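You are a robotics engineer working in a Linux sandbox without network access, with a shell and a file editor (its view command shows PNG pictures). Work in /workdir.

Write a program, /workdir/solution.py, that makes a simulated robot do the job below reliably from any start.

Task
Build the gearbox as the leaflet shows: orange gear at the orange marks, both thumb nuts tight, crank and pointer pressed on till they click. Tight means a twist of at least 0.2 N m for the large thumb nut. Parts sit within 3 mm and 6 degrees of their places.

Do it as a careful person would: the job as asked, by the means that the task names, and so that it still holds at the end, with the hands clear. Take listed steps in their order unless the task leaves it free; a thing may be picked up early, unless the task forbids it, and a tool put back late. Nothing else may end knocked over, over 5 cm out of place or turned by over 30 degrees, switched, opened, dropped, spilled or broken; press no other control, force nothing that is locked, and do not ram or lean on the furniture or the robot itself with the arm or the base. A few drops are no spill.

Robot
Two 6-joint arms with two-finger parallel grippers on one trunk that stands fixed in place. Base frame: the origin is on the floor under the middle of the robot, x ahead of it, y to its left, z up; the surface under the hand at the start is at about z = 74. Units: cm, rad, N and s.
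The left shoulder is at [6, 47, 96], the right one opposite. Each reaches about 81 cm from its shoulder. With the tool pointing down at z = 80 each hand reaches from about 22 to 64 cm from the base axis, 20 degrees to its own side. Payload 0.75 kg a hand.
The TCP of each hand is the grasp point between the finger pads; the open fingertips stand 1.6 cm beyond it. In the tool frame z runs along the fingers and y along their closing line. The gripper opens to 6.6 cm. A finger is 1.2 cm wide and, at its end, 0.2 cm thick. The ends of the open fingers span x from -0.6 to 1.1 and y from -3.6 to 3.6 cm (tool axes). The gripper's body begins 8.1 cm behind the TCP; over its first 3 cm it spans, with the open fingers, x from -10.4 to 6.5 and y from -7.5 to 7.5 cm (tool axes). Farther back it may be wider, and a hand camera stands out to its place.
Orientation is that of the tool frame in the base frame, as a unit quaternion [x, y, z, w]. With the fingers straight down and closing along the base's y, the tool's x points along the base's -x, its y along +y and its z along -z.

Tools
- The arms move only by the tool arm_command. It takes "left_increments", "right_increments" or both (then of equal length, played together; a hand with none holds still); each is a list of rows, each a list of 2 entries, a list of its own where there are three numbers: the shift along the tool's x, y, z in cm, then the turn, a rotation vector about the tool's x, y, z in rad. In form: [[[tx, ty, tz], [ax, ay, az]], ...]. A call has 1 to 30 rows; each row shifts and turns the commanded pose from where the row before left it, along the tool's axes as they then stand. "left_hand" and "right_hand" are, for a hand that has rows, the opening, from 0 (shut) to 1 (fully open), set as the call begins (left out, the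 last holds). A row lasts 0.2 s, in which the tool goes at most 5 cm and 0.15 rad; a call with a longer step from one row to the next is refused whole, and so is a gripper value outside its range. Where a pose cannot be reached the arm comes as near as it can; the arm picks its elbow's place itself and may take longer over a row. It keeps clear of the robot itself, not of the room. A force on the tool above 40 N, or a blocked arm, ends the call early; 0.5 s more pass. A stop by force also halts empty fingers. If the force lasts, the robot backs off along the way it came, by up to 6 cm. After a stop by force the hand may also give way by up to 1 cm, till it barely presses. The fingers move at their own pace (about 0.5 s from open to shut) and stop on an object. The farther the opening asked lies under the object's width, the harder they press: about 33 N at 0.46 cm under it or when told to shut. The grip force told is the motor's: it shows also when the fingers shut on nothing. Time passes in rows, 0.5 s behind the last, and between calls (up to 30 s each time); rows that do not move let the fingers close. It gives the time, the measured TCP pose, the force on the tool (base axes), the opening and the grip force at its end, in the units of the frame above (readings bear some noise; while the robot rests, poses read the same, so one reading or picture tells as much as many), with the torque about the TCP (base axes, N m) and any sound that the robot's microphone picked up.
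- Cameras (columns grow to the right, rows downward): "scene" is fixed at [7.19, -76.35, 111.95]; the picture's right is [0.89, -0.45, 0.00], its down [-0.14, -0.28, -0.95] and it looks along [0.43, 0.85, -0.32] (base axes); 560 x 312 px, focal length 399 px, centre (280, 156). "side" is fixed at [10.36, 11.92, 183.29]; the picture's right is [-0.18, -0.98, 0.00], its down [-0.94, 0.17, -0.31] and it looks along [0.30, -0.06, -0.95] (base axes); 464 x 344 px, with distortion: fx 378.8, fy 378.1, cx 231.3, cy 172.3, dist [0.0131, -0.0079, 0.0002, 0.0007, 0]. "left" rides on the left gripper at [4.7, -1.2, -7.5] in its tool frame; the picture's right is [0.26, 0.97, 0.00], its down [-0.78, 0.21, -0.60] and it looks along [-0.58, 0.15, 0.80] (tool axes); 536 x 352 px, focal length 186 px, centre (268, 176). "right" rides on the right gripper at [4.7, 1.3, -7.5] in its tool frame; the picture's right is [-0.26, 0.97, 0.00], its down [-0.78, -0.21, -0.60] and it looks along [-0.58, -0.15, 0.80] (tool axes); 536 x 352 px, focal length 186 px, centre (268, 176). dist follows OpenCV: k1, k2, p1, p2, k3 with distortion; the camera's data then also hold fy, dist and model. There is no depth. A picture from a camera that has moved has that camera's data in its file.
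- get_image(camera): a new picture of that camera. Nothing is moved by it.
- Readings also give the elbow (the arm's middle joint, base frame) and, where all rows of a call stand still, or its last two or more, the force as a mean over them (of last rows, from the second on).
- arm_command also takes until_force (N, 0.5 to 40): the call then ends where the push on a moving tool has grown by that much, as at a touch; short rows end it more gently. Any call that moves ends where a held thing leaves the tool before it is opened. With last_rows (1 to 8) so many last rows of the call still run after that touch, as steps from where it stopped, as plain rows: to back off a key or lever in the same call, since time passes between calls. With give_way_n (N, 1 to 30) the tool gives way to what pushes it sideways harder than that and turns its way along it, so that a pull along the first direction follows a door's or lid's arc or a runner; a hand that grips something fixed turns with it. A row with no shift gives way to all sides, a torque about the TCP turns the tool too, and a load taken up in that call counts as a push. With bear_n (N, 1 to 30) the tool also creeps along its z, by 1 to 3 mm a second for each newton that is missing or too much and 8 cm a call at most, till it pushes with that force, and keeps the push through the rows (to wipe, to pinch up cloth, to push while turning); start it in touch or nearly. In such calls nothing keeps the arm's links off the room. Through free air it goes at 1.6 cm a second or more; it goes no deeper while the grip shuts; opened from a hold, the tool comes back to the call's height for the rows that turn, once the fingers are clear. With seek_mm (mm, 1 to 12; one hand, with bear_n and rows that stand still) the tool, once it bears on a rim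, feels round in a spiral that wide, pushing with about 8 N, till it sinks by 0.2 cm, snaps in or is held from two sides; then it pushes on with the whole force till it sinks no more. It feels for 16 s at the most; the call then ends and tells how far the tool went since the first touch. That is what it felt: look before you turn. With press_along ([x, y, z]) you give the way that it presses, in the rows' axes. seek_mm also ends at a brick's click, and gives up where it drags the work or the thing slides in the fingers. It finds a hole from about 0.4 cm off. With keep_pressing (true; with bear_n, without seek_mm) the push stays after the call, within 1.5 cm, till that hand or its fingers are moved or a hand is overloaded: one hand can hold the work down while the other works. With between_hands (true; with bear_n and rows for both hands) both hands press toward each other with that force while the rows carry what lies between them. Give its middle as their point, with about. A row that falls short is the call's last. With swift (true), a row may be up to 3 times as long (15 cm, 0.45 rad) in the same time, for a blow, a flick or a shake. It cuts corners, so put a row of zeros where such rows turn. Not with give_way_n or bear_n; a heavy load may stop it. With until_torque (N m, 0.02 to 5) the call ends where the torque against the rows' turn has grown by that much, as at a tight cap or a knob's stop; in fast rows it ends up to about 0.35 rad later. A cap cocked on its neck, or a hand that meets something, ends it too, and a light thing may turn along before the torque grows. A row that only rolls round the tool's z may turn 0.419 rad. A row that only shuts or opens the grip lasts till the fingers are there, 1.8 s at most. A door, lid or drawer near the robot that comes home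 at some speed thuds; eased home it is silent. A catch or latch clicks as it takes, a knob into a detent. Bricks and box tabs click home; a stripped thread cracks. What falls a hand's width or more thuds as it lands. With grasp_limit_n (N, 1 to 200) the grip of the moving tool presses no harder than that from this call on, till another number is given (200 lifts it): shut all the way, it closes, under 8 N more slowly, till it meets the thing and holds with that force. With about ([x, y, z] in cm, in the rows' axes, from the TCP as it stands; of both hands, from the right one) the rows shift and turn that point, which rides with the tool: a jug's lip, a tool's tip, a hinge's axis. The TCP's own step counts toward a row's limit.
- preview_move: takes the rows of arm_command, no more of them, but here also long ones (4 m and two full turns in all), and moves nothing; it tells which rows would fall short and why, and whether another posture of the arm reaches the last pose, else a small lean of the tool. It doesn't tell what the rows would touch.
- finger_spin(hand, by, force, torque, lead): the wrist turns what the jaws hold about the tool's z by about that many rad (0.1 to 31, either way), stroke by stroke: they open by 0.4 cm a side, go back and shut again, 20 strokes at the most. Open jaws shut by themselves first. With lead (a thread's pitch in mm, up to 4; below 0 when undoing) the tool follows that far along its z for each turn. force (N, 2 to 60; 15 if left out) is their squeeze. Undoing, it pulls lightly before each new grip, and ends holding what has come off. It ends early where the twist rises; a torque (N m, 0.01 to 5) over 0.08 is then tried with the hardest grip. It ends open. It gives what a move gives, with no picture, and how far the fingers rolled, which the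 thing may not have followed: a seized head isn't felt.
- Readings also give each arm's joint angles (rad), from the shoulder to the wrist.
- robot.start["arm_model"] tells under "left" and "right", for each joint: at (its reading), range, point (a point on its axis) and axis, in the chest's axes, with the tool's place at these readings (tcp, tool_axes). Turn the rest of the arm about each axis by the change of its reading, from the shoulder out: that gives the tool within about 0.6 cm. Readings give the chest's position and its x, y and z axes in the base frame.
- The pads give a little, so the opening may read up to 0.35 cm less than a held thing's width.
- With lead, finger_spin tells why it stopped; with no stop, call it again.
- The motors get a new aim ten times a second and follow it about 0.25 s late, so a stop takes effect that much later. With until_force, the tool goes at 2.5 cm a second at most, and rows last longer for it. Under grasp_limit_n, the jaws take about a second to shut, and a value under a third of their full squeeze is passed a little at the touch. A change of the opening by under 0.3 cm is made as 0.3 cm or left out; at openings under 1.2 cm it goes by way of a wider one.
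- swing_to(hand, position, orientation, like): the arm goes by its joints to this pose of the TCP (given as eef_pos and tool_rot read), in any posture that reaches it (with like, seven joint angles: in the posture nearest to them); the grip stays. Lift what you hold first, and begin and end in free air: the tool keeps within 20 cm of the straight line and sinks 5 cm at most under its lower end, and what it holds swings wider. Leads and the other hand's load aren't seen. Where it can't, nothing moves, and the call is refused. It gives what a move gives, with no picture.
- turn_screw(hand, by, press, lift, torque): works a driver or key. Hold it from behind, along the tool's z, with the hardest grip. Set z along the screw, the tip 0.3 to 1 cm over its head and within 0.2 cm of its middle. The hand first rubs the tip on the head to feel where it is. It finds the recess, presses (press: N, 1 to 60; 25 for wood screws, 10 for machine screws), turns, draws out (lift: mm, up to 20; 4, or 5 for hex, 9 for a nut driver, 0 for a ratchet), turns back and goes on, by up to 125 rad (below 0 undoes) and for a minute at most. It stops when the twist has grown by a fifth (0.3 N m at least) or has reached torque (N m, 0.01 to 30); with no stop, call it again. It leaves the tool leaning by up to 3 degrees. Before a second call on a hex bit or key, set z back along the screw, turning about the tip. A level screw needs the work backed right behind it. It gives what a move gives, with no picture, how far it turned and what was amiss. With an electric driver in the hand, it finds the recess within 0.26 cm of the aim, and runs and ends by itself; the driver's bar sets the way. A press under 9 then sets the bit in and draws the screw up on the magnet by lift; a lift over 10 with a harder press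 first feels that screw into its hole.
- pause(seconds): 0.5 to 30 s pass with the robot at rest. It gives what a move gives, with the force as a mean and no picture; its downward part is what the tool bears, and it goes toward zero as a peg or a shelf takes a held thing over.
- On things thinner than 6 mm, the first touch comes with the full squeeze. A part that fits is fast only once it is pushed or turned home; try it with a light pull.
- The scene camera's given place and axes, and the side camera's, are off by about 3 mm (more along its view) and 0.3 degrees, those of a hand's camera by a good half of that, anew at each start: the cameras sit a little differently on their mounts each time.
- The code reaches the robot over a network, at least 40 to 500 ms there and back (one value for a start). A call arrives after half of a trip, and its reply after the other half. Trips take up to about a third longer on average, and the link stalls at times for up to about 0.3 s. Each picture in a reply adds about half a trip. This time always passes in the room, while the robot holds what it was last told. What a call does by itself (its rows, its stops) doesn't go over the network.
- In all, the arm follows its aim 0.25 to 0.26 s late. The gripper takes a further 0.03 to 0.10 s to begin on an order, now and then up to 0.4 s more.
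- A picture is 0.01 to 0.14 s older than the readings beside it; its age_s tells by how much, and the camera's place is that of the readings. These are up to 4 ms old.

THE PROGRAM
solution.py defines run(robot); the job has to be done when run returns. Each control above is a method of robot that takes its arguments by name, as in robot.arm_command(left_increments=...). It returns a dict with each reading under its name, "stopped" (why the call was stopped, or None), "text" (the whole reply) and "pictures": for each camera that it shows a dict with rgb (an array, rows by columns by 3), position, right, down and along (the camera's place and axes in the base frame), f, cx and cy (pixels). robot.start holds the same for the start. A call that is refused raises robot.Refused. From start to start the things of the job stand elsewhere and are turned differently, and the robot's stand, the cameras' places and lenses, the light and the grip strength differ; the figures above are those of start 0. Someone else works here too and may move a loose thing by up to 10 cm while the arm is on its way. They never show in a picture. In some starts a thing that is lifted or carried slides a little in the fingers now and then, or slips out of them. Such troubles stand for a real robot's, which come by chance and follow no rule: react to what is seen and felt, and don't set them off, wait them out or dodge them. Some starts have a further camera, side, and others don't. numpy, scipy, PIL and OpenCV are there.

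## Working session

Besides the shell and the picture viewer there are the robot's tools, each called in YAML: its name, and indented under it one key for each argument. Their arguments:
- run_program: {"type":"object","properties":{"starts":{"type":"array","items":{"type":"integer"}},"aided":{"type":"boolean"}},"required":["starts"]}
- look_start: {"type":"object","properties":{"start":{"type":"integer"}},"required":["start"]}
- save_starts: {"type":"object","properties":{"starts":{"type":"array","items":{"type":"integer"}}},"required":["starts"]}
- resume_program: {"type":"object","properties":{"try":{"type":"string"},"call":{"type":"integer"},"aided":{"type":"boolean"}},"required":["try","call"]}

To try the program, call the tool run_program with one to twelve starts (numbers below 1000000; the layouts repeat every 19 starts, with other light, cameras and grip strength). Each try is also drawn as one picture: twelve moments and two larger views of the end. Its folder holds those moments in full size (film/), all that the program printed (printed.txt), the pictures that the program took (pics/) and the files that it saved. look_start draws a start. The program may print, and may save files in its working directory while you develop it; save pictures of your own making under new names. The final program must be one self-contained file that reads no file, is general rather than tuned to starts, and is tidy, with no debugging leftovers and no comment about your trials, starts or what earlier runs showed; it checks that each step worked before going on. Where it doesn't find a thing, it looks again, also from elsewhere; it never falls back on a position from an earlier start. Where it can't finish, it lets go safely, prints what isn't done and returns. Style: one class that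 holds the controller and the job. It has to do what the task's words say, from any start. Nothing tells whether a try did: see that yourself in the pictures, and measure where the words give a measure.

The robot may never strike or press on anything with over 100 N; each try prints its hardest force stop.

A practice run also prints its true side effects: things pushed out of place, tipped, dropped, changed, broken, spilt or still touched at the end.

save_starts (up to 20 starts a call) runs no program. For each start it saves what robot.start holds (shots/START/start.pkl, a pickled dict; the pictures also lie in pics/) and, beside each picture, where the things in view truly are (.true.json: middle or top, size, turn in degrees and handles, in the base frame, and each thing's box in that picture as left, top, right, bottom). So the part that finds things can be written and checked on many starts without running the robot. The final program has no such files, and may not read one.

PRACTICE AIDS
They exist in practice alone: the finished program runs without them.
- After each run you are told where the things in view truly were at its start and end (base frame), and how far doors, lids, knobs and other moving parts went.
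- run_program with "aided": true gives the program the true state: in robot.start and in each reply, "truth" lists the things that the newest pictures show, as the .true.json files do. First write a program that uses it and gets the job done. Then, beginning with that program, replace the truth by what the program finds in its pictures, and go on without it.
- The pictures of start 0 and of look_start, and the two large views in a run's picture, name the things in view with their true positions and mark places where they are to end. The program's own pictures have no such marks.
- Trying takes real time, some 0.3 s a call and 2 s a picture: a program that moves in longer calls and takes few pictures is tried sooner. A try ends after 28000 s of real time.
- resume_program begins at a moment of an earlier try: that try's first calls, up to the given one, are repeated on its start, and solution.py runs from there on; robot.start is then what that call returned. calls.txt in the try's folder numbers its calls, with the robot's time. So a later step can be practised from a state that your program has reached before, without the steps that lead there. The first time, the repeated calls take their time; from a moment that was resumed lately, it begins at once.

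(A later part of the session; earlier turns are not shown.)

run_program:
  starts: [86,87,88,89,90,91,92,93,94,95,96,102]
  aided: true

```text
start 86: the program ran to its end; ended at 1015 s after 576 calls; force stops 0; side effects: none; picture: runs/037_start86/film.png
truly, at the start (base frame, cm): gearbox base middle [44.8, 14.1, 79.0], turned -83.0 degrees; orange gear shaft middle [60.9, 50.9, 78.6], turned 21.0 degrees; blue gear shaft middle [69.3, 46.1, 77.8], turned -61.0 degrees; yellow gear shaft middle [34.6, 46.7, 77.8], turned -68.0 degrees; green gear shaft middle [32.2, 56.6, 78.6], turned 143.0 degrees; red-sealed bearing middle [48.8, -3.4, 75.3], turned -87.0 degrees; red-sealed bearing middle [49.0, -8.3, 75.3], turned -87.0 degrees; red-sealed bearing middle [49.2, -13.3, 75.3], turned -87.0 degrees; red-sealed bearing middle [49.5, -18.3, 75.3], turned -87.0 degrees; red-sealed bearing middle [42.6, -3.6, 75.3], turned -87.0 degrees; red-sealed bearing middle [42.8, -8.6, 75.3], turned -87.0 degrees; red-sealed bearing middle [43.1, -13.6, 75.3], turned -87.0 degrees; red-sealed bearing middle [43.3, -18.6, 75.3], turned -87.0 degrees; bearing bridge middle [55.5, -13.0, 75.8], turned -87.0 degrees; pillar sleeve middle [33.5, 19.3, 76.5], turned -11.0 degrees; pillar sleeve middle [54.0, 15.2, 76.5], turned 14.0 degrees
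truly, at the end (base frame, cm): gearbox base middle [44.7, 14.1, 79.0], turned -83.0 degrees; orange gear shaft middle [44.0, 20.0, 79.7], turned 2.0 degrees; blue gear shaft middle [44.5, 16.2, 78.9], turned -119.0 degrees; yellow gear shaft middle [45.0, 12.1, 79.0], turned -98.0 degrees; green gear shaft middle [45.4, 8.2, 79.7], turned 85.0 degrees; red-sealed bearing middle [44.5, 16.1, 76.0], turned -15.0 degrees; red-sealed bearing middle [45.0, 12.1, 76.2], turned -19.0 degrees; red-sealed bearing middle [49.2, -13.3, 75.3], turned -87.0 degrees; red-sealed bearing middle [49.5, -18.3, 75.3], turned -87.0 degrees; red-sealed bearing middle [44.0, 20.0, 76.0], turned 7.0 degrees; red-sealed bearing middle [45.4, 8.1, 76.1], turned -108.0 degrees; red-sealed bearing middle [43.0, -13.6, 75.3], turned -87.0 degrees; red-sealed bearing middle [43.3, -18.6, 75.3], turned -87.0 degrees; bearing bridge middle [44.7, 14.1, 81.6], turned -83.0 degrees; pillar sleeve middle [43.5, 24.3, 78.6], turned -4.0 degrees; pillar sleeve middle [45.9, 3.9, 78.6], turned -10.0 degrees
[] calls 118 cpu 19 missing [] leaflet True

start 87: the program ran to its end; ended at 1310 s after 730 calls; force stops 0; side effects: none; picture: runs/037_start87/film.png
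truly, at the start (base frame, cm): gearbox base middle [53.9, 9.4, 79.0], turned -105.0 degrees; orange gear shaft middle [55.9, 55.4, 78.6], turned 139.0 degrees; blue gear shaft middle [58.4, 31.7, 78.2], turned 176.0 degrees; yellow gear shaft middle [44.2, 58.9, 77.8], turned 17.0 degrees; green gear shaft middle [39.1, 29.0, 78.6], turned 130.0 degrees; red-sealed bearing middle [54.0, -8.5, 75.3], turned -90.0 degrees; red-sealed bearing middle [54.0, -13.5, 75.3], turned -90.0 degrees; red-sealed bearing middle [54.0, -18.5, 75.3], turned -90.0 degrees; red-sealed bearing middle [54.0, -23.5, 75.3], turned -90.0 degrees; red-sealed bearing middle [47.8, -8.5, 75.3], turned -90.0 degrees; red-sealed bearing middle [47.8, -13.5, 75.3], turned -90.0 degrees; red-sealed bearing middle [47.8, -18.5, 75.3], turned -90.0 degrees; red-sealed bearing middle [47.8, -23.5, 75.3], turned -90.0 degrees; bearing bridge middle [60.3, -18.5, 75.8], turned -90.0 degrees; pillar sleeve middle [40.1, 20.5, 76.5], turned 83.0 degrees; pillar sleeve middle [41.5, 7.4, 76.5], turned -7.0 degrees
truly, at the end (base frame, cm): gearbox base middle [53.8, 9.3, 79.0], turned -104.0 degrees; orange gear shaft middle [55.4, 15.1, 79.7], turned 106.0 degrees; blue gear shaft middle [54.3, 11.2, 79.0], turned 141.0 degrees; yellow gear shaft middle [53.3, 7.4, 78.9], turned -51.0 degrees; green gear shaft middle [52.3, 3.4, 79.8], turned 82.0 degrees; red-sealed bearing middle [54.3, 11.2, 76.2], turned -37.0 degrees; red-sealed bearing middle [52.3, 3.5, 76.1], turned -156.0 degrees; red-sealed bearing middle [31.7, -9.9, 74.4], turned -66.0 degrees; red-sealed bearing middle [53.9, -23.4, 75.3], turned -90.0 degrees; red-sealed bearing middle [55.2, 15.1, 76.1], turned -45.0 degrees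; red-sealed bearing middle [53.3, 7.3, 76.0], turned -100.0 degrees; red-sealed bearing middle [47.7, -18.4, 75.3], turned -90.0 degrees; red-sealed bearing middle [47.7, -23.4, 75.3], turned -90.0 degrees; bearing bridge middle [53.7, 9.3, 81.6], turned -104.0 degrees; pillar sleeve middle [56.3, 19.1, 78.6], turned 58.0 degrees; pillar sleeve middle [51.2, -0.6, 78.6], turned -23.0 degrees
[] calls 136 cpu 31 missing [] leaflet True
Setback: the fingers missed the bearing; trying again.
Setback: the fingers missed the bearing; trying again.
Setback: the fingers missed the bearing; trying again.
Setback: the fingers missed the bearing; trying again.
Setback: the fingers missed the bearing; trying again.
Setback: the fingers missed the bearing; trying again.
Setback: the bearing slipped out of the fingers; trying again.
Setback: the bridge slipped out of the fingers; trying again.

start 88: the program ran to its end; ended at 1064 s after 550 calls; force stops 0; side effects: none; picture: runs/037_start88/film.png
truly, at the start (base frame, cm): gearbox base middle [52.0, 5.0, 79.0], turned -90.0 degrees; orange gear shaft middle [68.6, 33.4, 78.6], turned 12.0 degrees; blue gear shaft middle [62.3, 14.6, 77.8], turned 53.0 degrees; yellow gear shaft middle [54.9, 27.2, 78.2], turned 92.0 degrees; green gear shaft middle [36.5, 25.6, 78.6], turned -31.0 degrees; red-sealed bearing middle [55.3, -13.8, 75.3], turned -93.0 degrees; red-sealed bearing middle [55.1, -18.8, 75.3], turned -93.0 degrees; red-sealed bearing middle [54.8, -23.8, 75.3], turned -93.0 degrees; red-sealed bearing middle [54.5, -28.8, 75.3], turned -93.0 degrees; red-sealed bearing middle [49.2, -13.5, 75.3], turned -93.0 degrees; red-sealed bearing middle [48.9, -18.5, 75.3], turned -93.0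 degrees; red-sealed bearing middle [48.6, -23.5, 75.3], turned -93.0 degrees; red-sealed bearing middle [48.3, -28.5, 75.3], turned -93.0 degrees; bearing bridge middle [61.1, -24.2, 75.8], turned -93.0 degrees; pillar sleeve middle [36.0, 10.3, 76.5], turned -104.0 degrees; pillar sleeve middle [50.9, 53.1, 76.5], turned -132.0 degrees
truly, at the end (base frame, cm): gearbox base middle [51.8, 4.9, 79.0], turned -90.0 degrees; orange gear shaft middle [51.9, 10.9, 79.8], turned 10.0 degrees; blue gear shaft middle [51.9, 7.0, 78.9], turned 45.0 degrees; yellow gear shaft middle [51.7, 2.9, 78.9], turned 158.0 degrees; green gear shaft middle [51.8, -1.1, 79.8], turned 12.0 degrees; red-sealed bearing middle [51.8, 6.9, 76.0], turned -142.0 degrees; red-sealed bearing middle [51.8, -1.1, 76.1], turned -70.0 degrees; red-sealed bearing middle [54.8, -23.8, 75.3], turned -93.0 degrees; red-sealed bearing middle [54.5, -28.8, 75.3], turned -93.0 degrees; red-sealed bearing middle [51.8, 10.9, 76.1], turned -9.0 degrees; red-sealed bearing middle [51.8, 2.9, 76.1], turned 173.0 degrees; red-sealed bearing middle [48.6, -23.5, 75.3], turned -93.0 degrees; red-sealed bearing middle [48.3, -28.5, 75.3], turned -93.0 degrees; bearing bridge middle [51.8, 4.9, 81.6], turned -90.0 degrees; pillar sleeve middle [51.9, 15.1, 78.6], turned -115.0 degrees; pillar sleeve middle [51.8, -5.2, 78.6], turned 168.0 degrees
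['MISSING yellow gear shaft [54.9, 27.2, 78.2] t0'] calls 123 cpu 24 missing [] leaflet True

start 89: the program ran to its end; ended at 1174 s after 613 calls; force stops 0; side effects: none; picture: runs/037_start89/film.png
truly, at the start (base frame, cm): gearbox base middle [43.8, -5.6, 79.0], turned -83.0 degrees; orange gear shaft middle [49.9, 27.5, 79.0], turned 162.0 degrees; blue gear shaft middle [27.9, 31.0, 77.8], turned 91.0 degrees; yellow gear shaft middle [48.7, 42.0, 77.8], turned 123.0 degrees; green gear shaft middle [32.2, 42.4, 78.6], turned 154.0 degrees; red-sealed bearing middle [46.4, -24.5, 75.3], turned -100.0 degrees; red-sealed bearing middle [45.5, -29.5, 75.3], turned -100.0 degrees; red-sealed bearing middle [44.6, -34.4, 75.3], turned -100.0 degrees; red-sealed bearing middle [43.7, -39.3, 75.3], turned -100.0 degrees; red-sealed bearing middle [40.3, -23.4, 75.3], turned -100.0 degrees; red-sealed bearing middle [39.4, -28.4, 75.3], turned -100.0 degrees; red-sealed bearing middle [38.5, -33.3, 75.3], turned -100.0 degrees; red-sealed bearing middle [37.6, -38.2, 75.3], turned -100.0 degrees; bearing bridge middle [50.8, -35.5, 75.8], turned -100.0 degrees; pillar sleeve middle [22.3, 22.2, 76.5], turned 88.0 degrees; pillar sleeve middle [30.1, 20.1, 76.5], turned -60.0 degrees
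truly, at the end (base frame, cm): gearbox base middle [43.2, -6.0, 79.0], turned -80.0 degrees; orange gear shaft middle [42.2, -0.2, 79.7], turned 142.0 degrees; blue gear shaft middle [42.8, -4.0, 79.0], turned 127.0 degrees; yellow gear shaft middle [43.6, -7.9, 78.9], turned 27.0 degrees; green gear shaft middle [44.3, -11.9, 79.7], turned 31.0 degrees; red-sealed bearing middle [42.9, -4.0, 76.1], turned -117.0 degrees; red-sealed bearing middle [44.3, -11.9, 76.0], turned -177.0 degrees; red-sealed bearing middle [44.6, -34.4, 75.3], turned -100.0 degrees; red-sealed bearing middle [43.7, -39.4, 75.3], turned -100.0 degrees; red-sealed bearing middle [42.2, -0.1, 76.0], turned -112.0 degrees; red-sealed bearing middle [43.6, -7.9, 76.0], turned -138.0 degrees; red-sealed bearing middle [38.4, -33.3, 75.3], turned -100.0 degrees; red-sealed bearing middle [37.6, -38.3, 75.3], turned -100.0 degrees; bearing bridge middle [43.2, -5.9, 81.6], turned -80.0 degrees; pillar sleeve middle [44.9, -16.0, 78.6], turned 154.0 degrees; pillar sleeve middle [41.5, 4.1, 78.6], turned -79.0 degrees
[] calls 114 cpu 26 missing [] leaflet True

start 90: the program ran to its end; ended at 870 s after 521 calls; force stops 0; side effects: none; picture: runs/037_start90/film.png
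truly, at the start (base frame, cm): gearbox base middle [44.6, 3.6, 79.0], turned -87.0 degrees; orange gear shaft middle [41.7, 23.2, 79.0], turned 36.0 degrees; blue gear shaft middle [52.5, 32.5, 78.2], turned 34.0 degrees; yellow gear shaft middle [28.6, 35.2, 77.8], turned -146.0 degrees; green gear shaft middle [44.9, 51.3, 78.6], turned -15.0 degrees; red-sealed bearing middle [45.4, -14.2, 75.3], turned -90.0 degrees; red-sealed bearing middle [45.4, -19.2, 75.3], turned -90.0 degrees; red-sealed bearing middle [45.4, -24.2, 75.3], turned -90.0 degrees; red-sealed bearing middle [45.4, -29.2, 75.3], turned -90.0 degrees; red-sealed bearing middle [39.2, -14.2, 75.3], turned -90.0 degrees; red-sealed bearing middle [39.2, -19.2, 75.3], turned -90.0 degrees; red-sealed bearing middle [39.2, -24.2, 75.3], turned -90.0 degrees; red-sealed bearing middle [39.2, -29.2, 75.3], turned -90.0 degrees; bearing bridge middle [51.7, -24.2, 75.8], turned -90.0 degrees; pillar sleeve middle [28.9, 2.5, 76.5], turned -16.0 degrees; pillar sleeve middle [57.0, 39.6, 76.5], turned 91.0 degrees
truly, at the end (base frame, cm): gearbox base middle [44.5, 3.5, 79.0], turned -88.0 degrees; orange gear shaft middle [44.3, 9.6, 79.7], turned 13.0 degrees; blue gear shaft middle [44.4, 5.6, 78.9], turned 30.0 degrees; yellow gear shaft middle [44.5, 1.6, 78.9], turned 153.0 degrees; green gear shaft middle [44.7, -2.4, 79.7], turned -115.0 degrees; red-sealed bearing middle [44.3, 9.5, 76.0], turned -109.0 degrees; red-sealed bearing middle [44.6, 1.6, 76.1], turned -115.0 degrees; red-sealed bearing middle [45.4, -24.2, 75.3], turned -90.0 degrees; red-sealed bearing middle [45.4, -29.2, 75.3], turned -90.0 degrees; red-sealed bearing middle [44.4, 5.5, 76.0], turned -94.0 degrees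; red-sealed bearing middle [44.7, -2.5, 76.0], turned 142.0 degrees; red-sealed bearing middle [39.2, -24.2, 75.3], turned -90.0 degrees; red-sealed bearing middle [39.2, -29.2, 75.3], turned -90.0 degrees; bearing bridge middle [44.5, 3.6, 81.6], turned -88.0 degrees; pillar sleeve middle [44.1, 13.7, 78.6], turned 1.0 degrees; pillar sleeve middle [45.0, -6.7, 78.6], turned 45.0 degrees
[] calls 118 cpu 23 missing [] leaflet True

start 91: the program ran to its end; ended at 1193 s after 554 calls; force stops 0; side effects: none; picture: runs/037_start91/film.png
truly, at the start (base frame, cm): gearbox base middle [49.0, 3.7, 79.0], turned -95.0 degrees; orange gear shaft middle [68.1, 45.7, 78.6], turned 47.0 degrees; blue gear shaft middle [33.5, 0.4, 77.8], turned -43.0 degrees; yellow gear shaft middle [58.0, 53.4, 77.8], turned -59.0 degrees; green gear shaft middle [63.9, 33.7, 78.6], turned -120.0 degrees; red-sealed bearing middle [49.0, -13.5, 75.3], turned -90.0 degrees; red-sealed bearing middle [49.0, -18.5, 75.3], turned -90.0 degrees; red-sealed bearing middle [49.0, -23.5, 75.3], turned -90.0 degrees; red-sealed bearing middle [49.0, -28.5, 75.3], turned -90.0 degrees; red-sealed bearing middle [42.8, -13.5, 75.3], turned -90.0 degrees; red-sealed bearing middle [42.8, -18.5, 75.3], turned -90.0 degrees; red-sealed bearing middle [42.8, -23.5, 75.3], turned -90.0 degrees; red-sealed bearing middle [42.8, -28.5, 75.3], turned -90.0 degrees; bearing bridge middle [55.3, -23.5, 75.8], turned -90.0 degrees; pillar sleeve middle [34.7, 9.0, 76.5], turned 105.0 degrees; pillar sleeve middle [40.1, 43.0, 76.9], turned -161.0 degrees
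truly, at the end (base frame, cm): gearbox base middle [48.5, 3.4, 79.0], turned -95.0 degrees; orange gear shaft middle [49.0, 9.5, 79.7], turned 16.0 degrees; blue gear shaft middle [48.6, 5.3, 79.0], turned -28.0 degrees; yellow gear shaft middle [48.1, 1.4, 79.0], turned -129.0 degrees; green gear shaft middle [48.0, -2.6, 79.9], turned -155.0 degrees; red-sealed bearing middle [49.0, 9.4, 76.0], turned -28.0 degrees; red-sealed bearing middle [48.3, 1.4, 76.1], turned -153.0 degrees; red-sealed bearing middle [48.8, -23.6, 75.3], turned -89.0 degrees; red-sealed bearing middle [48.9, -28.6, 75.3], turned -89.0 degrees; red-sealed bearing middle [48.6, 5.4, 76.1], turned -32.0 degrees; red-sealed bearing middle [47.9, -2.5, 76.2], turned 120.0 degrees; red-sealed bearing middle [42.6, -23.7, 75.3], turned -89.0 degrees; red-sealed bearing middle [42.7, -28.7, 75.3], turned -89.0 degrees; bearing bridge middle [48.5, 3.4, 81.6], turned -95.0 degrees; pillar sleeve middle [49.4, 13.6, 78.6], turned 115.0 degrees; pillar sleeve middle [47.5, -6.7, 78.6], turned 130.0 degrees
['OFF orange gear shaft [ 0.8 -0.8  0.1] tilt 0/0', 'OFF yellow gear shaft [ 0.9 -0.5  0.1] tilt 0/0', 'OFF green gear shaft [ 0.8 -0.6  0. ] tilt 0/0'] calls 117 cpu 22 missing [] leaflet True
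Setback: the bearing slipped out of the fingers; trying again.
Setback: the bearing slipped out of the fingers; trying again.
Setback: the bridge slipped out of the fingers; trying again.

start 92: the program ran to its end; ended at 1051 s after 581 calls; force stops 0; side effects: none; picture: runs/037_start92/film.png
truly, at the start (base frame, cm): gearbox base middle [47.2, 10.9, 79.0], turned -88.0 degrees; orange gear shaft middle [39.5, 54.7, 78.6], turned 49.0 degrees; blue gear shaft middle [32.0, 7.6, 77.8], turned 114.0 degrees; yellow gear shaft middle [67.3, 44.7, 77.8], turned -50.0 degrees; green gear shaft middle [57.5, 36.8, 79.0], turned -112.0 degrees; red-sealed bearing middle [49.9, -8.9, 75.3], turned -87.0 degrees; red-sealed bearing middle [50.1, -13.9, 75.3], turned -87.0 degrees; red-sealed bearing middle [50.4, -18.9, 75.3], turned -87.0 degrees; red-sealed bearing middle [50.7, -23.9, 75.3], turned -87.0 degrees; red-sealed bearing middle [43.7, -9.3, 75.3], turned -87.0 degrees; red-sealed bearing middle [44.0, -14.3, 75.3], turned -87.0 degrees; red-sealed bearing middle [44.2, -19.3, 75.3], turned -87.0 degrees; red-sealed bearing middle [44.5, -24.3, 75.3], turned -87.0 degrees; bearing bridge middle [56.7, -18.6, 75.8], turned -87.0 degrees; pillar sleeve middle [35.6, 39.3, 76.5], turned -48.0 degrees; pillar sleeve middle [50.8, 31.0, 76.9], turned 124.0 degrees
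truly, at the end (base frame, cm): gearbox base middle [47.0, 10.9, 79.0], turned -88.0 degrees; orange gear shaft middle [46.8, 17.0, 79.7], turned -8.0 degrees; blue gear shaft middle [47.0, 12.9, 79.0], turned 123.0 degrees; yellow gear shaft middle [47.0, 8.9, 79.0], turned -87.0 degrees; green gear shaft middle [47.3, 4.9, 79.8], turned -150.0 degrees; red-sealed bearing middle [46.8, 17.0, 76.1], turned 65.0 degrees; red-sealed bearing middle [47.1, 9.0, 76.1], turned -89.0 degrees; red-sealed bearing middle [50.3, -18.8, 75.3], turned -87.0 degrees; red-sealed bearing middle [50.6, -23.8, 75.3], turned -87.0 degrees; red-sealed bearing middle [46.9, 13.0, 76.2], turned -39.0 degrees; red-sealed bearing middle [47.3, 4.9, 76.1], turned -84.0 degrees; red-sealed bearing middle [44.1, -19.2, 75.3], turned -87.0 degrees; red-sealed bearing middle [44.4, -24.2, 75.3], turned -87.0 degrees; bearing bridge middle [47.0, 10.9, 81.6], turned -88.0 degrees; pillar sleeve middle [47.4, 0.7, 78.6], turned -26.0 degrees; pillar sleeve middle [46.7, 21.1, 78.6], turned 98.0 degrees
[] calls 119 cpu 21 missing [] leaflet True

start 93: the program ran to its end; ended at 1185 s after 618 calls; force stops 0; side effects: none; picture: runs/037_start93/film.png
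truly, at the start (base frame, cm): gearbox base middle [49.0, 4.5, 79.0], turned -98.0 degrees; orange gear shaft middle [35.1, 12.7, 78.6], turned 132.0 degrees; blue gear shaft middle [52.1, 39.9, 78.2], turned 77.0 degrees; yellow gear shaft middle [47.3, 56.0, 77.8], turned 152.0 degrees; green gear shaft middle [31.2, 3.5, 78.6], turned -69.0 degrees; red-sealed bearing middle [49.2, -13.0, 75.3], turned -91.0 degrees; red-sealed bearing middle [49.1, -18.0, 75.3], turned -91.0 degrees; red-sealed bearing middle [49.1, -23.0, 75.3], turned -91.0 degrees; red-sealed bearing middle [49.0, -28.0, 75.3], turned -91.0 degrees; red-sealed bearing middle [43.0, -13.0, 75.3], turned -91.0 degrees; red-sealed bearing middle [42.9, -18.0, 75.3], turned -91.0 degrees; red-sealed bearing middle [42.9, -23.0, 75.3], turned -91.0 degrees; red-sealed bearing middle [42.8, -28.0, 75.3], turned -91.0 degrees; bearing bridge middle [55.4, -23.1, 75.8], turned -91.0 degrees; pillar sleeve middle [45.5, 43.0, 76.9], turned 69.0 degrees; pillar sleeve middle [40.2, 43.0, 76.9], turned -31.0 degrees
truly, at the end (base frame, cm): gearbox base middle [48.9, 4.5, 79.0], turned -99.0 degrees; orange gear shaft middle [49.7, 10.4, 79.7], turned 168.0 degrees; blue gear shaft middle [49.2, 6.5, 78.9], turned 28.0 degrees; yellow gear shaft middle [48.6, 2.5, 79.0], turned 92.0 degrees; green gear shaft middle [47.9, -1.3, 79.7], turned -73.0 degrees; red-sealed bearing middle [49.7, 10.5, 76.1], turned 46.0 degrees; red-sealed bearing middle [48.6, 2.6, 76.1], turned -74.0 degrees; red-sealed bearing middle [49.0, -23.1, 75.3], turned -91.0 degrees; red-sealed bearing middle [49.0, -28.1, 75.3], turned -91.0 degrees; red-sealed bearing middle [49.1, 6.5, 76.1], turned -60.0 degrees; red-sealed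 bearing middle [47.9, -1.4, 76.1], turned -36.0 degrees; red-sealed bearing middle [42.8, -23.0, 75.3], turned -91.0 degrees; red-sealed bearing middle [42.8, -28.0, 75.3], turned -91.0 degrees; bearing bridge middle [48.9, 4.6, 81.6], turned -98.0 degrees; pillar sleeve middle [50.4, 14.6, 78.6], turned 15.0 degrees; pillar sleeve middle [47.4, -5.5, 78.6], turned -68.0 degrees
[] calls 115 cpu 21 missing [] leaflet True
Setback: the bearing slipped out of the fingers; trying again.

start 94: the program ran to its end; ended at 993 s after 560 calls; force stops 0; side effects: none; picture: runs/037_start94/film.png
truly, at the start (base frame, cm): gearbox base middle [49.0, 1.0, 79.0], turned -91.0 degrees; orange gear shaft middle [57.0, 20.4, 79.0], turned -75.0 degrees; blue gear shaft middle [29.9, 46.7, 77.8], turned -11.0 degrees; yellow gear shaft middle [64.7, 34.7, 77.8], turned 177.0 degrees; green gear shaft middle [32.6, 28.5, 78.6], turned -13.0 degrees; red-sealed bearing middle [49.8, -18.2, 75.3], turned -94.0 degrees; red-sealed bearing middle [49.5, -23.2, 75.3], turned -94.0 degrees; red-sealed bearing middle [49.2, -28.2, 75.3], turned -94.0 degrees; red-sealed bearing middle [48.9, -33.2, 75.3], turned -94.0 degrees; red-sealed bearing middle [43.6, -17.8, 75.3], turned -94.0 degrees; red-sealed bearing middle [43.3, -22.8, 75.3], turned -94.0 degrees; red-sealed bearing middle [43.0, -27.8, 75.3], turned -94.0 degrees; red-sealed bearing middle [42.7, -32.8, 75.3], turned -94.0 degrees; bearing bridge middle [55.5, -28.6, 75.8], turned -94.0 degrees; pillar sleeve middle [60.0, 49.3, 76.5], turned 179.0 degrees; pillar sleeve middle [52.9, 22.0, 76.9], turned -155.0 degrees
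truly, at the end (base frame, cm): gearbox base middle [49.4, 1.3, 79.0], turned -93.0 degrees; orange gear shaft middle [49.8, 7.2, 79.7], turned -89.0 degrees; blue gear shaft middle [49.5, 3.3, 78.8], turned -145.0 degrees; yellow gear shaft middle [49.4, -0.7, 78.9], turned 148.0 degrees; green gear shaft middle [48.9, -4.7, 79.7], turned -77.0 degrees; red-sealed bearing middle [49.7, 7.3, 76.1], turned -97.0 degrees; red-sealed bearing middle [49.3, -0.7, 76.0], turned -151.0 degrees; red-sealed bearing middle [49.3, -28.1, 75.3], turned -94.0 degrees; red-sealed bearing middle [48.9, -33.1, 75.3], turned -94.0 degrees; red-sealed bearing middle [49.5, 3.3, 76.0], turned -151.0 degrees; red-sealed bearing middle [49.1, -4.7, 76.1], turned 124.0 degrees; red-sealed bearing middle [43.1, -27.7, 75.3], turned -94.0 degrees; red-sealed bearing middle [42.7, -32.7, 75.3], turned -94.0 degrees; bearing bridge middle [49.4, 1.3, 81.6], turned -92.0 degrees; pillar sleeve middle [49.0, -8.8, 78.6], turned 114.0 degrees; pillar sleeve middle [49.9, 11.5, 78.6], turned -175.0 degrees
[] calls 118 cpu 23 missing [] leaflet True
Setback: the bearing slipped out of the fingers; trying again.
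Setback: the bearing slipped out of the fingers; trying again.
Setback: the bearing slipped out of the fingers; trying again.

start 95: the program ran to its end; ended at 1571 s after 844 calls; force stops 0; side effects: none; picture: runs/037_start95/film.png
truly, at the start (base frame, cm): gearbox base middle [43.4, 4.4, 79.0], turned -82.0 degrees; orange gear shaft middle [53.8, 17.0, 78.6], turned -172.0 degrees; blue gear shaft middle [28.2, 33.2, 77.8], turned 149.0 degrees; yellow gear shaft middle [67.5, 39.3, 77.8], turned -1.0 degrees; green gear shaft middle [47.7, 30.5, 77.4], turned -33.0 degrees; red-sealed bearing middle [45.3, -13.8, 75.3], turned -94.0 degrees; red-sealed bearing middle [44.9, -18.7, 75.3], turned -94.0 degrees; red-sealed bearing middle [44.6, -23.7, 75.3], turned -94.0 degrees; red-sealed bearing middle [44.3, -28.7, 75.3], turned -94.0 degrees; red-sealed bearing middle [39.1, -13.3, 75.3], turned -94.0 degrees; red-sealed bearing middle [38.8, -18.3, 75.3], turned -94.0 degrees; red-sealed bearing middle [38.4, -23.3, 75.3], turned -94.0 degrees; red-sealed bearing middle [38.1, -28.3, 75.3], turned -94.0 degrees; bearing bridge middle [50.9, -24.2, 75.8], turned -94.0 degrees; pillar sleeve middle [24.8, 46.7, 76.5], turned 6.0 degrees; pillar sleeve middle [48.1, 36.1, 76.9], turned 104.0 degrees
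truly, at the end (base frame, cm): gearbox base middle [43.2, 4.3, 79.0], turned -82.0 degrees; orange gear shaft middle [42.5, 10.4, 79.7], turned 166.0 degrees; blue gear shaft middle [43.1, 6.3, 78.9], turned 134.0 degrees; yellow gear shaft middle [43.7, 2.3, 78.9], turned -14.0 degrees; green gear shaft middle [43.9, -1.9, 79.7], turned 176.0 degrees; red-sealed bearing middle [42.4, 10.2, 76.1], turned 150.0 degrees; red-sealed bearing middle [47.1, -17.3, 75.3], turned -109.0 degrees; red-sealed bearing middle [44.1, -1.7, 76.1], turned 178.0 degrees; red-sealed bearing middle [46.7, -27.4, 75.3], turned -88.0 degrees; red-sealed bearing middle [43.5, 2.3, 76.1], turned -150.0 degrees; red-sealed bearing middle [43.0, 6.2, 76.0], turned 151.0 degrees; red-sealed bearing middle [39.0, -24.2, 74.8], turned -112.0 degrees; red-sealed bearing middle [40.4, -27.3, 75.3], turned -88.0 degrees; bearing bridge middle [43.2, 4.3, 81.6], turned -82.0 degrees; pillar sleeve middle [44.7, -5.8, 78.6], turned -71.0 degrees; pillar sleeve middle [41.8, 14.4, 78.6], turned 64.0 degrees
[] calls 119 cpu 23 missing [] leaflet True
Setback: the fingers missed the bearing; trying again.
Setback: the fingers missed the bearing; trying again.
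Setback: the fingers missed the bearing; trying again.
Setback: the bearing is not where it was; trying again.
Setback: the fingers missed the bearing; trying again.
Setback: the fingers missed the bearing; trying again.
Setback: the fingers missed the bearing; trying again.
Setback: the fingers missed the bearing; trying again.
Setback: the fingers missed the bearing; trying again.
Setback: the bearing is not where it was; trying again.
Setback: the bearing slipped out of the fingers; trying again.
Setback: the fingers missed the bearing; trying again.
Setback: the bearing slipped out of the fingers; trying again.
Setback: the bearing is not where it was; trying again.
Setback: the bearing is not where it was; trying again.
Setback: the fingers missed the bearing; trying again.
Setback: the bearing slipped out of the fingers; trying again.
Setback: the yellow gear slipped out of the fingers; trying again.

start 96: the program ran to its end; ended at 1192 s after 645 calls; force stops 0; side effects: none; picture: runs/037_start96/film.png
truly, at the start (base frame, cm): gearbox base middle [46.0, 6.3, 79.0], turned -82.0 degrees; orange gear shaft middle [61.0, 43.3, 78.6], turned -111.0 degrees; blue gear shaft middle [39.5, 27.3, 78.2], turned -11.0 degrees; yellow gear shaft middle [39.3, 46.4, 77.8], turned 96.0 degrees; green gear shaft middle [63.9, 34.1, 78.6], turned 0.0 degrees; red-sealed bearing middle [44.5, -14.3, 75.3], turned -85.0 degrees; red-sealed bearing middle [44.9, -19.3, 75.3], turned -85.0 degrees; red-sealed bearing middle [45.3, -24.3, 75.3], turned -85.0 degrees; red-sealed bearing middle [45.7, -29.3, 75.3], turned -85.0 degrees; red-sealed bearing middle [38.3, -14.8, 75.3], turned -85.0 degrees; red-sealed bearing middle [38.7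, -19.8, 75.3], turned -85.0 degrees; red-sealed bearing middle [39.1, -24.8, 75.3], turned -85.0 degrees; red-sealed bearing middle [39.5, -29.8, 75.3], turned -85.0 degrees; bearing bridge middle [51.6, -23.8, 75.8], turned -85.0 degrees; pillar sleeve middle [28.8, 25.2, 76.5], turned 21.0 degrees; pillar sleeve middle [35.3, 9.0, 76.5], turned 74.0 degrees
truly, at the end (base frame, cm): gearbox base middle [45.4, 6.5, 79.0], turned -82.0 degrees; orange gear shaft middle [44.6, 12.3, 79.8], turned -169.0 degrees; blue gear shaft middle [45.1, 8.6, 78.9], turned -9.0 degrees; yellow gear shaft middle [45.8, 4.5, 78.9], turned 86.0 degrees; green gear shaft middle [46.2, 0.6, 79.8], turned -12.0 degrees; red-sealed bearing middle [44.6, 12.4, 76.1], turned 76.0 degrees; red-sealed bearing middle [45.7, 4.5, 76.0], turned -46.0 degrees; red-sealed bearing middle [45.3, -24.3, 75.3], turned -85.0 degrees; red-sealed bearing middle [45.7, -29.3, 75.3], turned -85.0 degrees; red-sealed bearing middle [45.2, 8.5, 76.0], turned -6.0 degrees; red-sealed bearing middle [46.3, 0.5, 76.1], turned -78.0 degrees; red-sealed bearing middle [39.1, -24.8, 75.3], turned -85.0 degrees; red-sealed bearing middle [39.5, -29.8, 75.3], turned -85.0 degrees; bearing bridge middle [45.5, 6.5, 81.6], turned -82.0 degrees; pillar sleeve middle [46.8, -3.6, 78.6], turned 30.0 degrees; pillar sleeve middle [44.0, 16.6, 78.6], turned 69.0 degrees
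[] calls 118 cpu 25 missing [] leaflet True

start 102: the program ran to its end; ended at 1158 s after 723 calls; force stops 0; side effects: none; picture: runs/037_start102/film.png
truly, at the start (base frame, cm): gearbox base middle [50.3, 0.3, 79.0], turned -68.0 degrees; orange gear shaft middle [67.2, 41.7, 78.6], turned -104.0 degrees; blue gear shaft middle [32.6, 1.4, 77.8], turned 67.0 degrees; yellow gear shaft middle [56.4, 22.1, 78.2], turned 27.0 degrees; green gear shaft middle [31.3, 31.1, 78.6], turned -41.0 degrees; red-sealed bearing middle [48.5, -18.6, 75.3], turned -87.0 degrees; red-sealed bearing middle [48.8, -23.5, 75.3], turned -87.0 degrees; red-sealed bearing middle [49.1, -28.5, 75.3], turned -87.0 degrees; red-sealed bearing middle [49.4, -33.5, 75.3], turned -87.0 degrees; red-sealed bearing middle [42.3, -18.9, 75.3], turned -87.0 degrees; red-sealed bearing middle [42.6, -23.9, 75.3], turned -87.0 degrees; red-sealed bearing middle [42.9, -28.9, 75.3], turned -87.0 degrees; red-sealed bearing middle [43.2, -33.9, 75.3], turned -87.0 degrees; bearing bridge middle [55.4, -28.2, 75.8], turned -87.0 degrees; pillar sleeve middle [66.8, 24.2, 76.5], turned -118.0 degrees; pillar sleeve middle [37.3, 8.8, 76.5], turned -8.0 degrees
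truly, at the end (base frame, cm): gearbox base middle [48.9, -0.8, 79.0], turned -70.0 degrees; orange gear shaft middle [47.0, 4.8, 79.8], turned -137.0 degrees; blue gear shaft middle [48.2, 1.1, 78.9], turned 92.0 degrees; yellow gear shaft middle [49.6, -2.7, 78.9], turned 18.0 degrees; green gear shaft middle [51.0, -6.4, 79.6], turned 23.0 degrees; red-sealed bearing middle [46.9, 4.8, 76.2], turned -30.0 degrees; red-sealed bearing middle [49.6, -2.7, 76.0], turned -44.0 degrees; red-sealed bearing middle [49.1, -28.6, 75.3], turned -87.0 degrees; red-sealed bearing middle [49.4, -33.6, 75.3], turned -87.0 degrees; red-sealed bearing middle [48.3, 1.1, 76.0], turned -44.0 degrees; red-sealed bearing middle [51.0, -6.4, 76.0], turned 171.0 degrees; red-sealed bearing middle [42.9, -28.9, 75.3], turned -87.0 degrees; red-sealed bearing middle [43.2, -33.9, 75.3], turned -87.0 degrees; bearing bridge middle [49.0, -0.8, 81.6], turned -70.0 degrees; pillar sleeve middle [52.4, -10.3, 78.6], turned -144.0 degrees; pillar sleeve middle [45.5, 8.8, 78.6], turned 7.0 degrees
['OFF pillar sleeve [ 0.9 -0.7  0.1] tilt 0/0', 'OFF orange gear shaft [ 1.2 -0.6  0. ] tilt 1/0', 'OFF yellow gear shaft [ 0.9 -0.6 -0. ] tilt 0/0', 'OFF green gear shaft [ 0.9 -0.2 -0.1] tilt 0/0'] calls 118 cpu 23 missing [] leaflet True
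```

```bash
cd /workdir; ls; wc -l src/*.py; ls runs | tail -30; cat tools/dev_full.py
```

```text
pics
runs
shots
solution.py
src
src_bak_1106
start0
tools
view
   403 src/a_geo.py
   133 src/b_shapes.py
   344 src/c_core.py
   145 src/d_motion.py
   357 src/e_find.py
   168 src/f_plan.py
   244 src/g_hand.py
   363 src/h_job.py
  2157 total
028_start75
029_start76
029_start77
029_start78
029_start79
029_start80
029_start81
029_start82
029_start83
029_start84
029_start85
030_start81
031_start81
032_start81
033_start81
034_start81
035_start81
036_start77
037_start102
037_start86
037_start87
037_start88
037_start89
037_start90
037_start91
037_start92
037_start93
037_start94
037_start95
037_start96
import sys; sys.path.insert(0,'/workdir/tools')
from hooks import *
def run(robot):
    b=Dev(robot); b.get_ready(); b.report(); b.save('s0'); b.run_steps(UNTIL)
    b.withdraw(); b.log('END',b.doubts)
UNTIL=99
```

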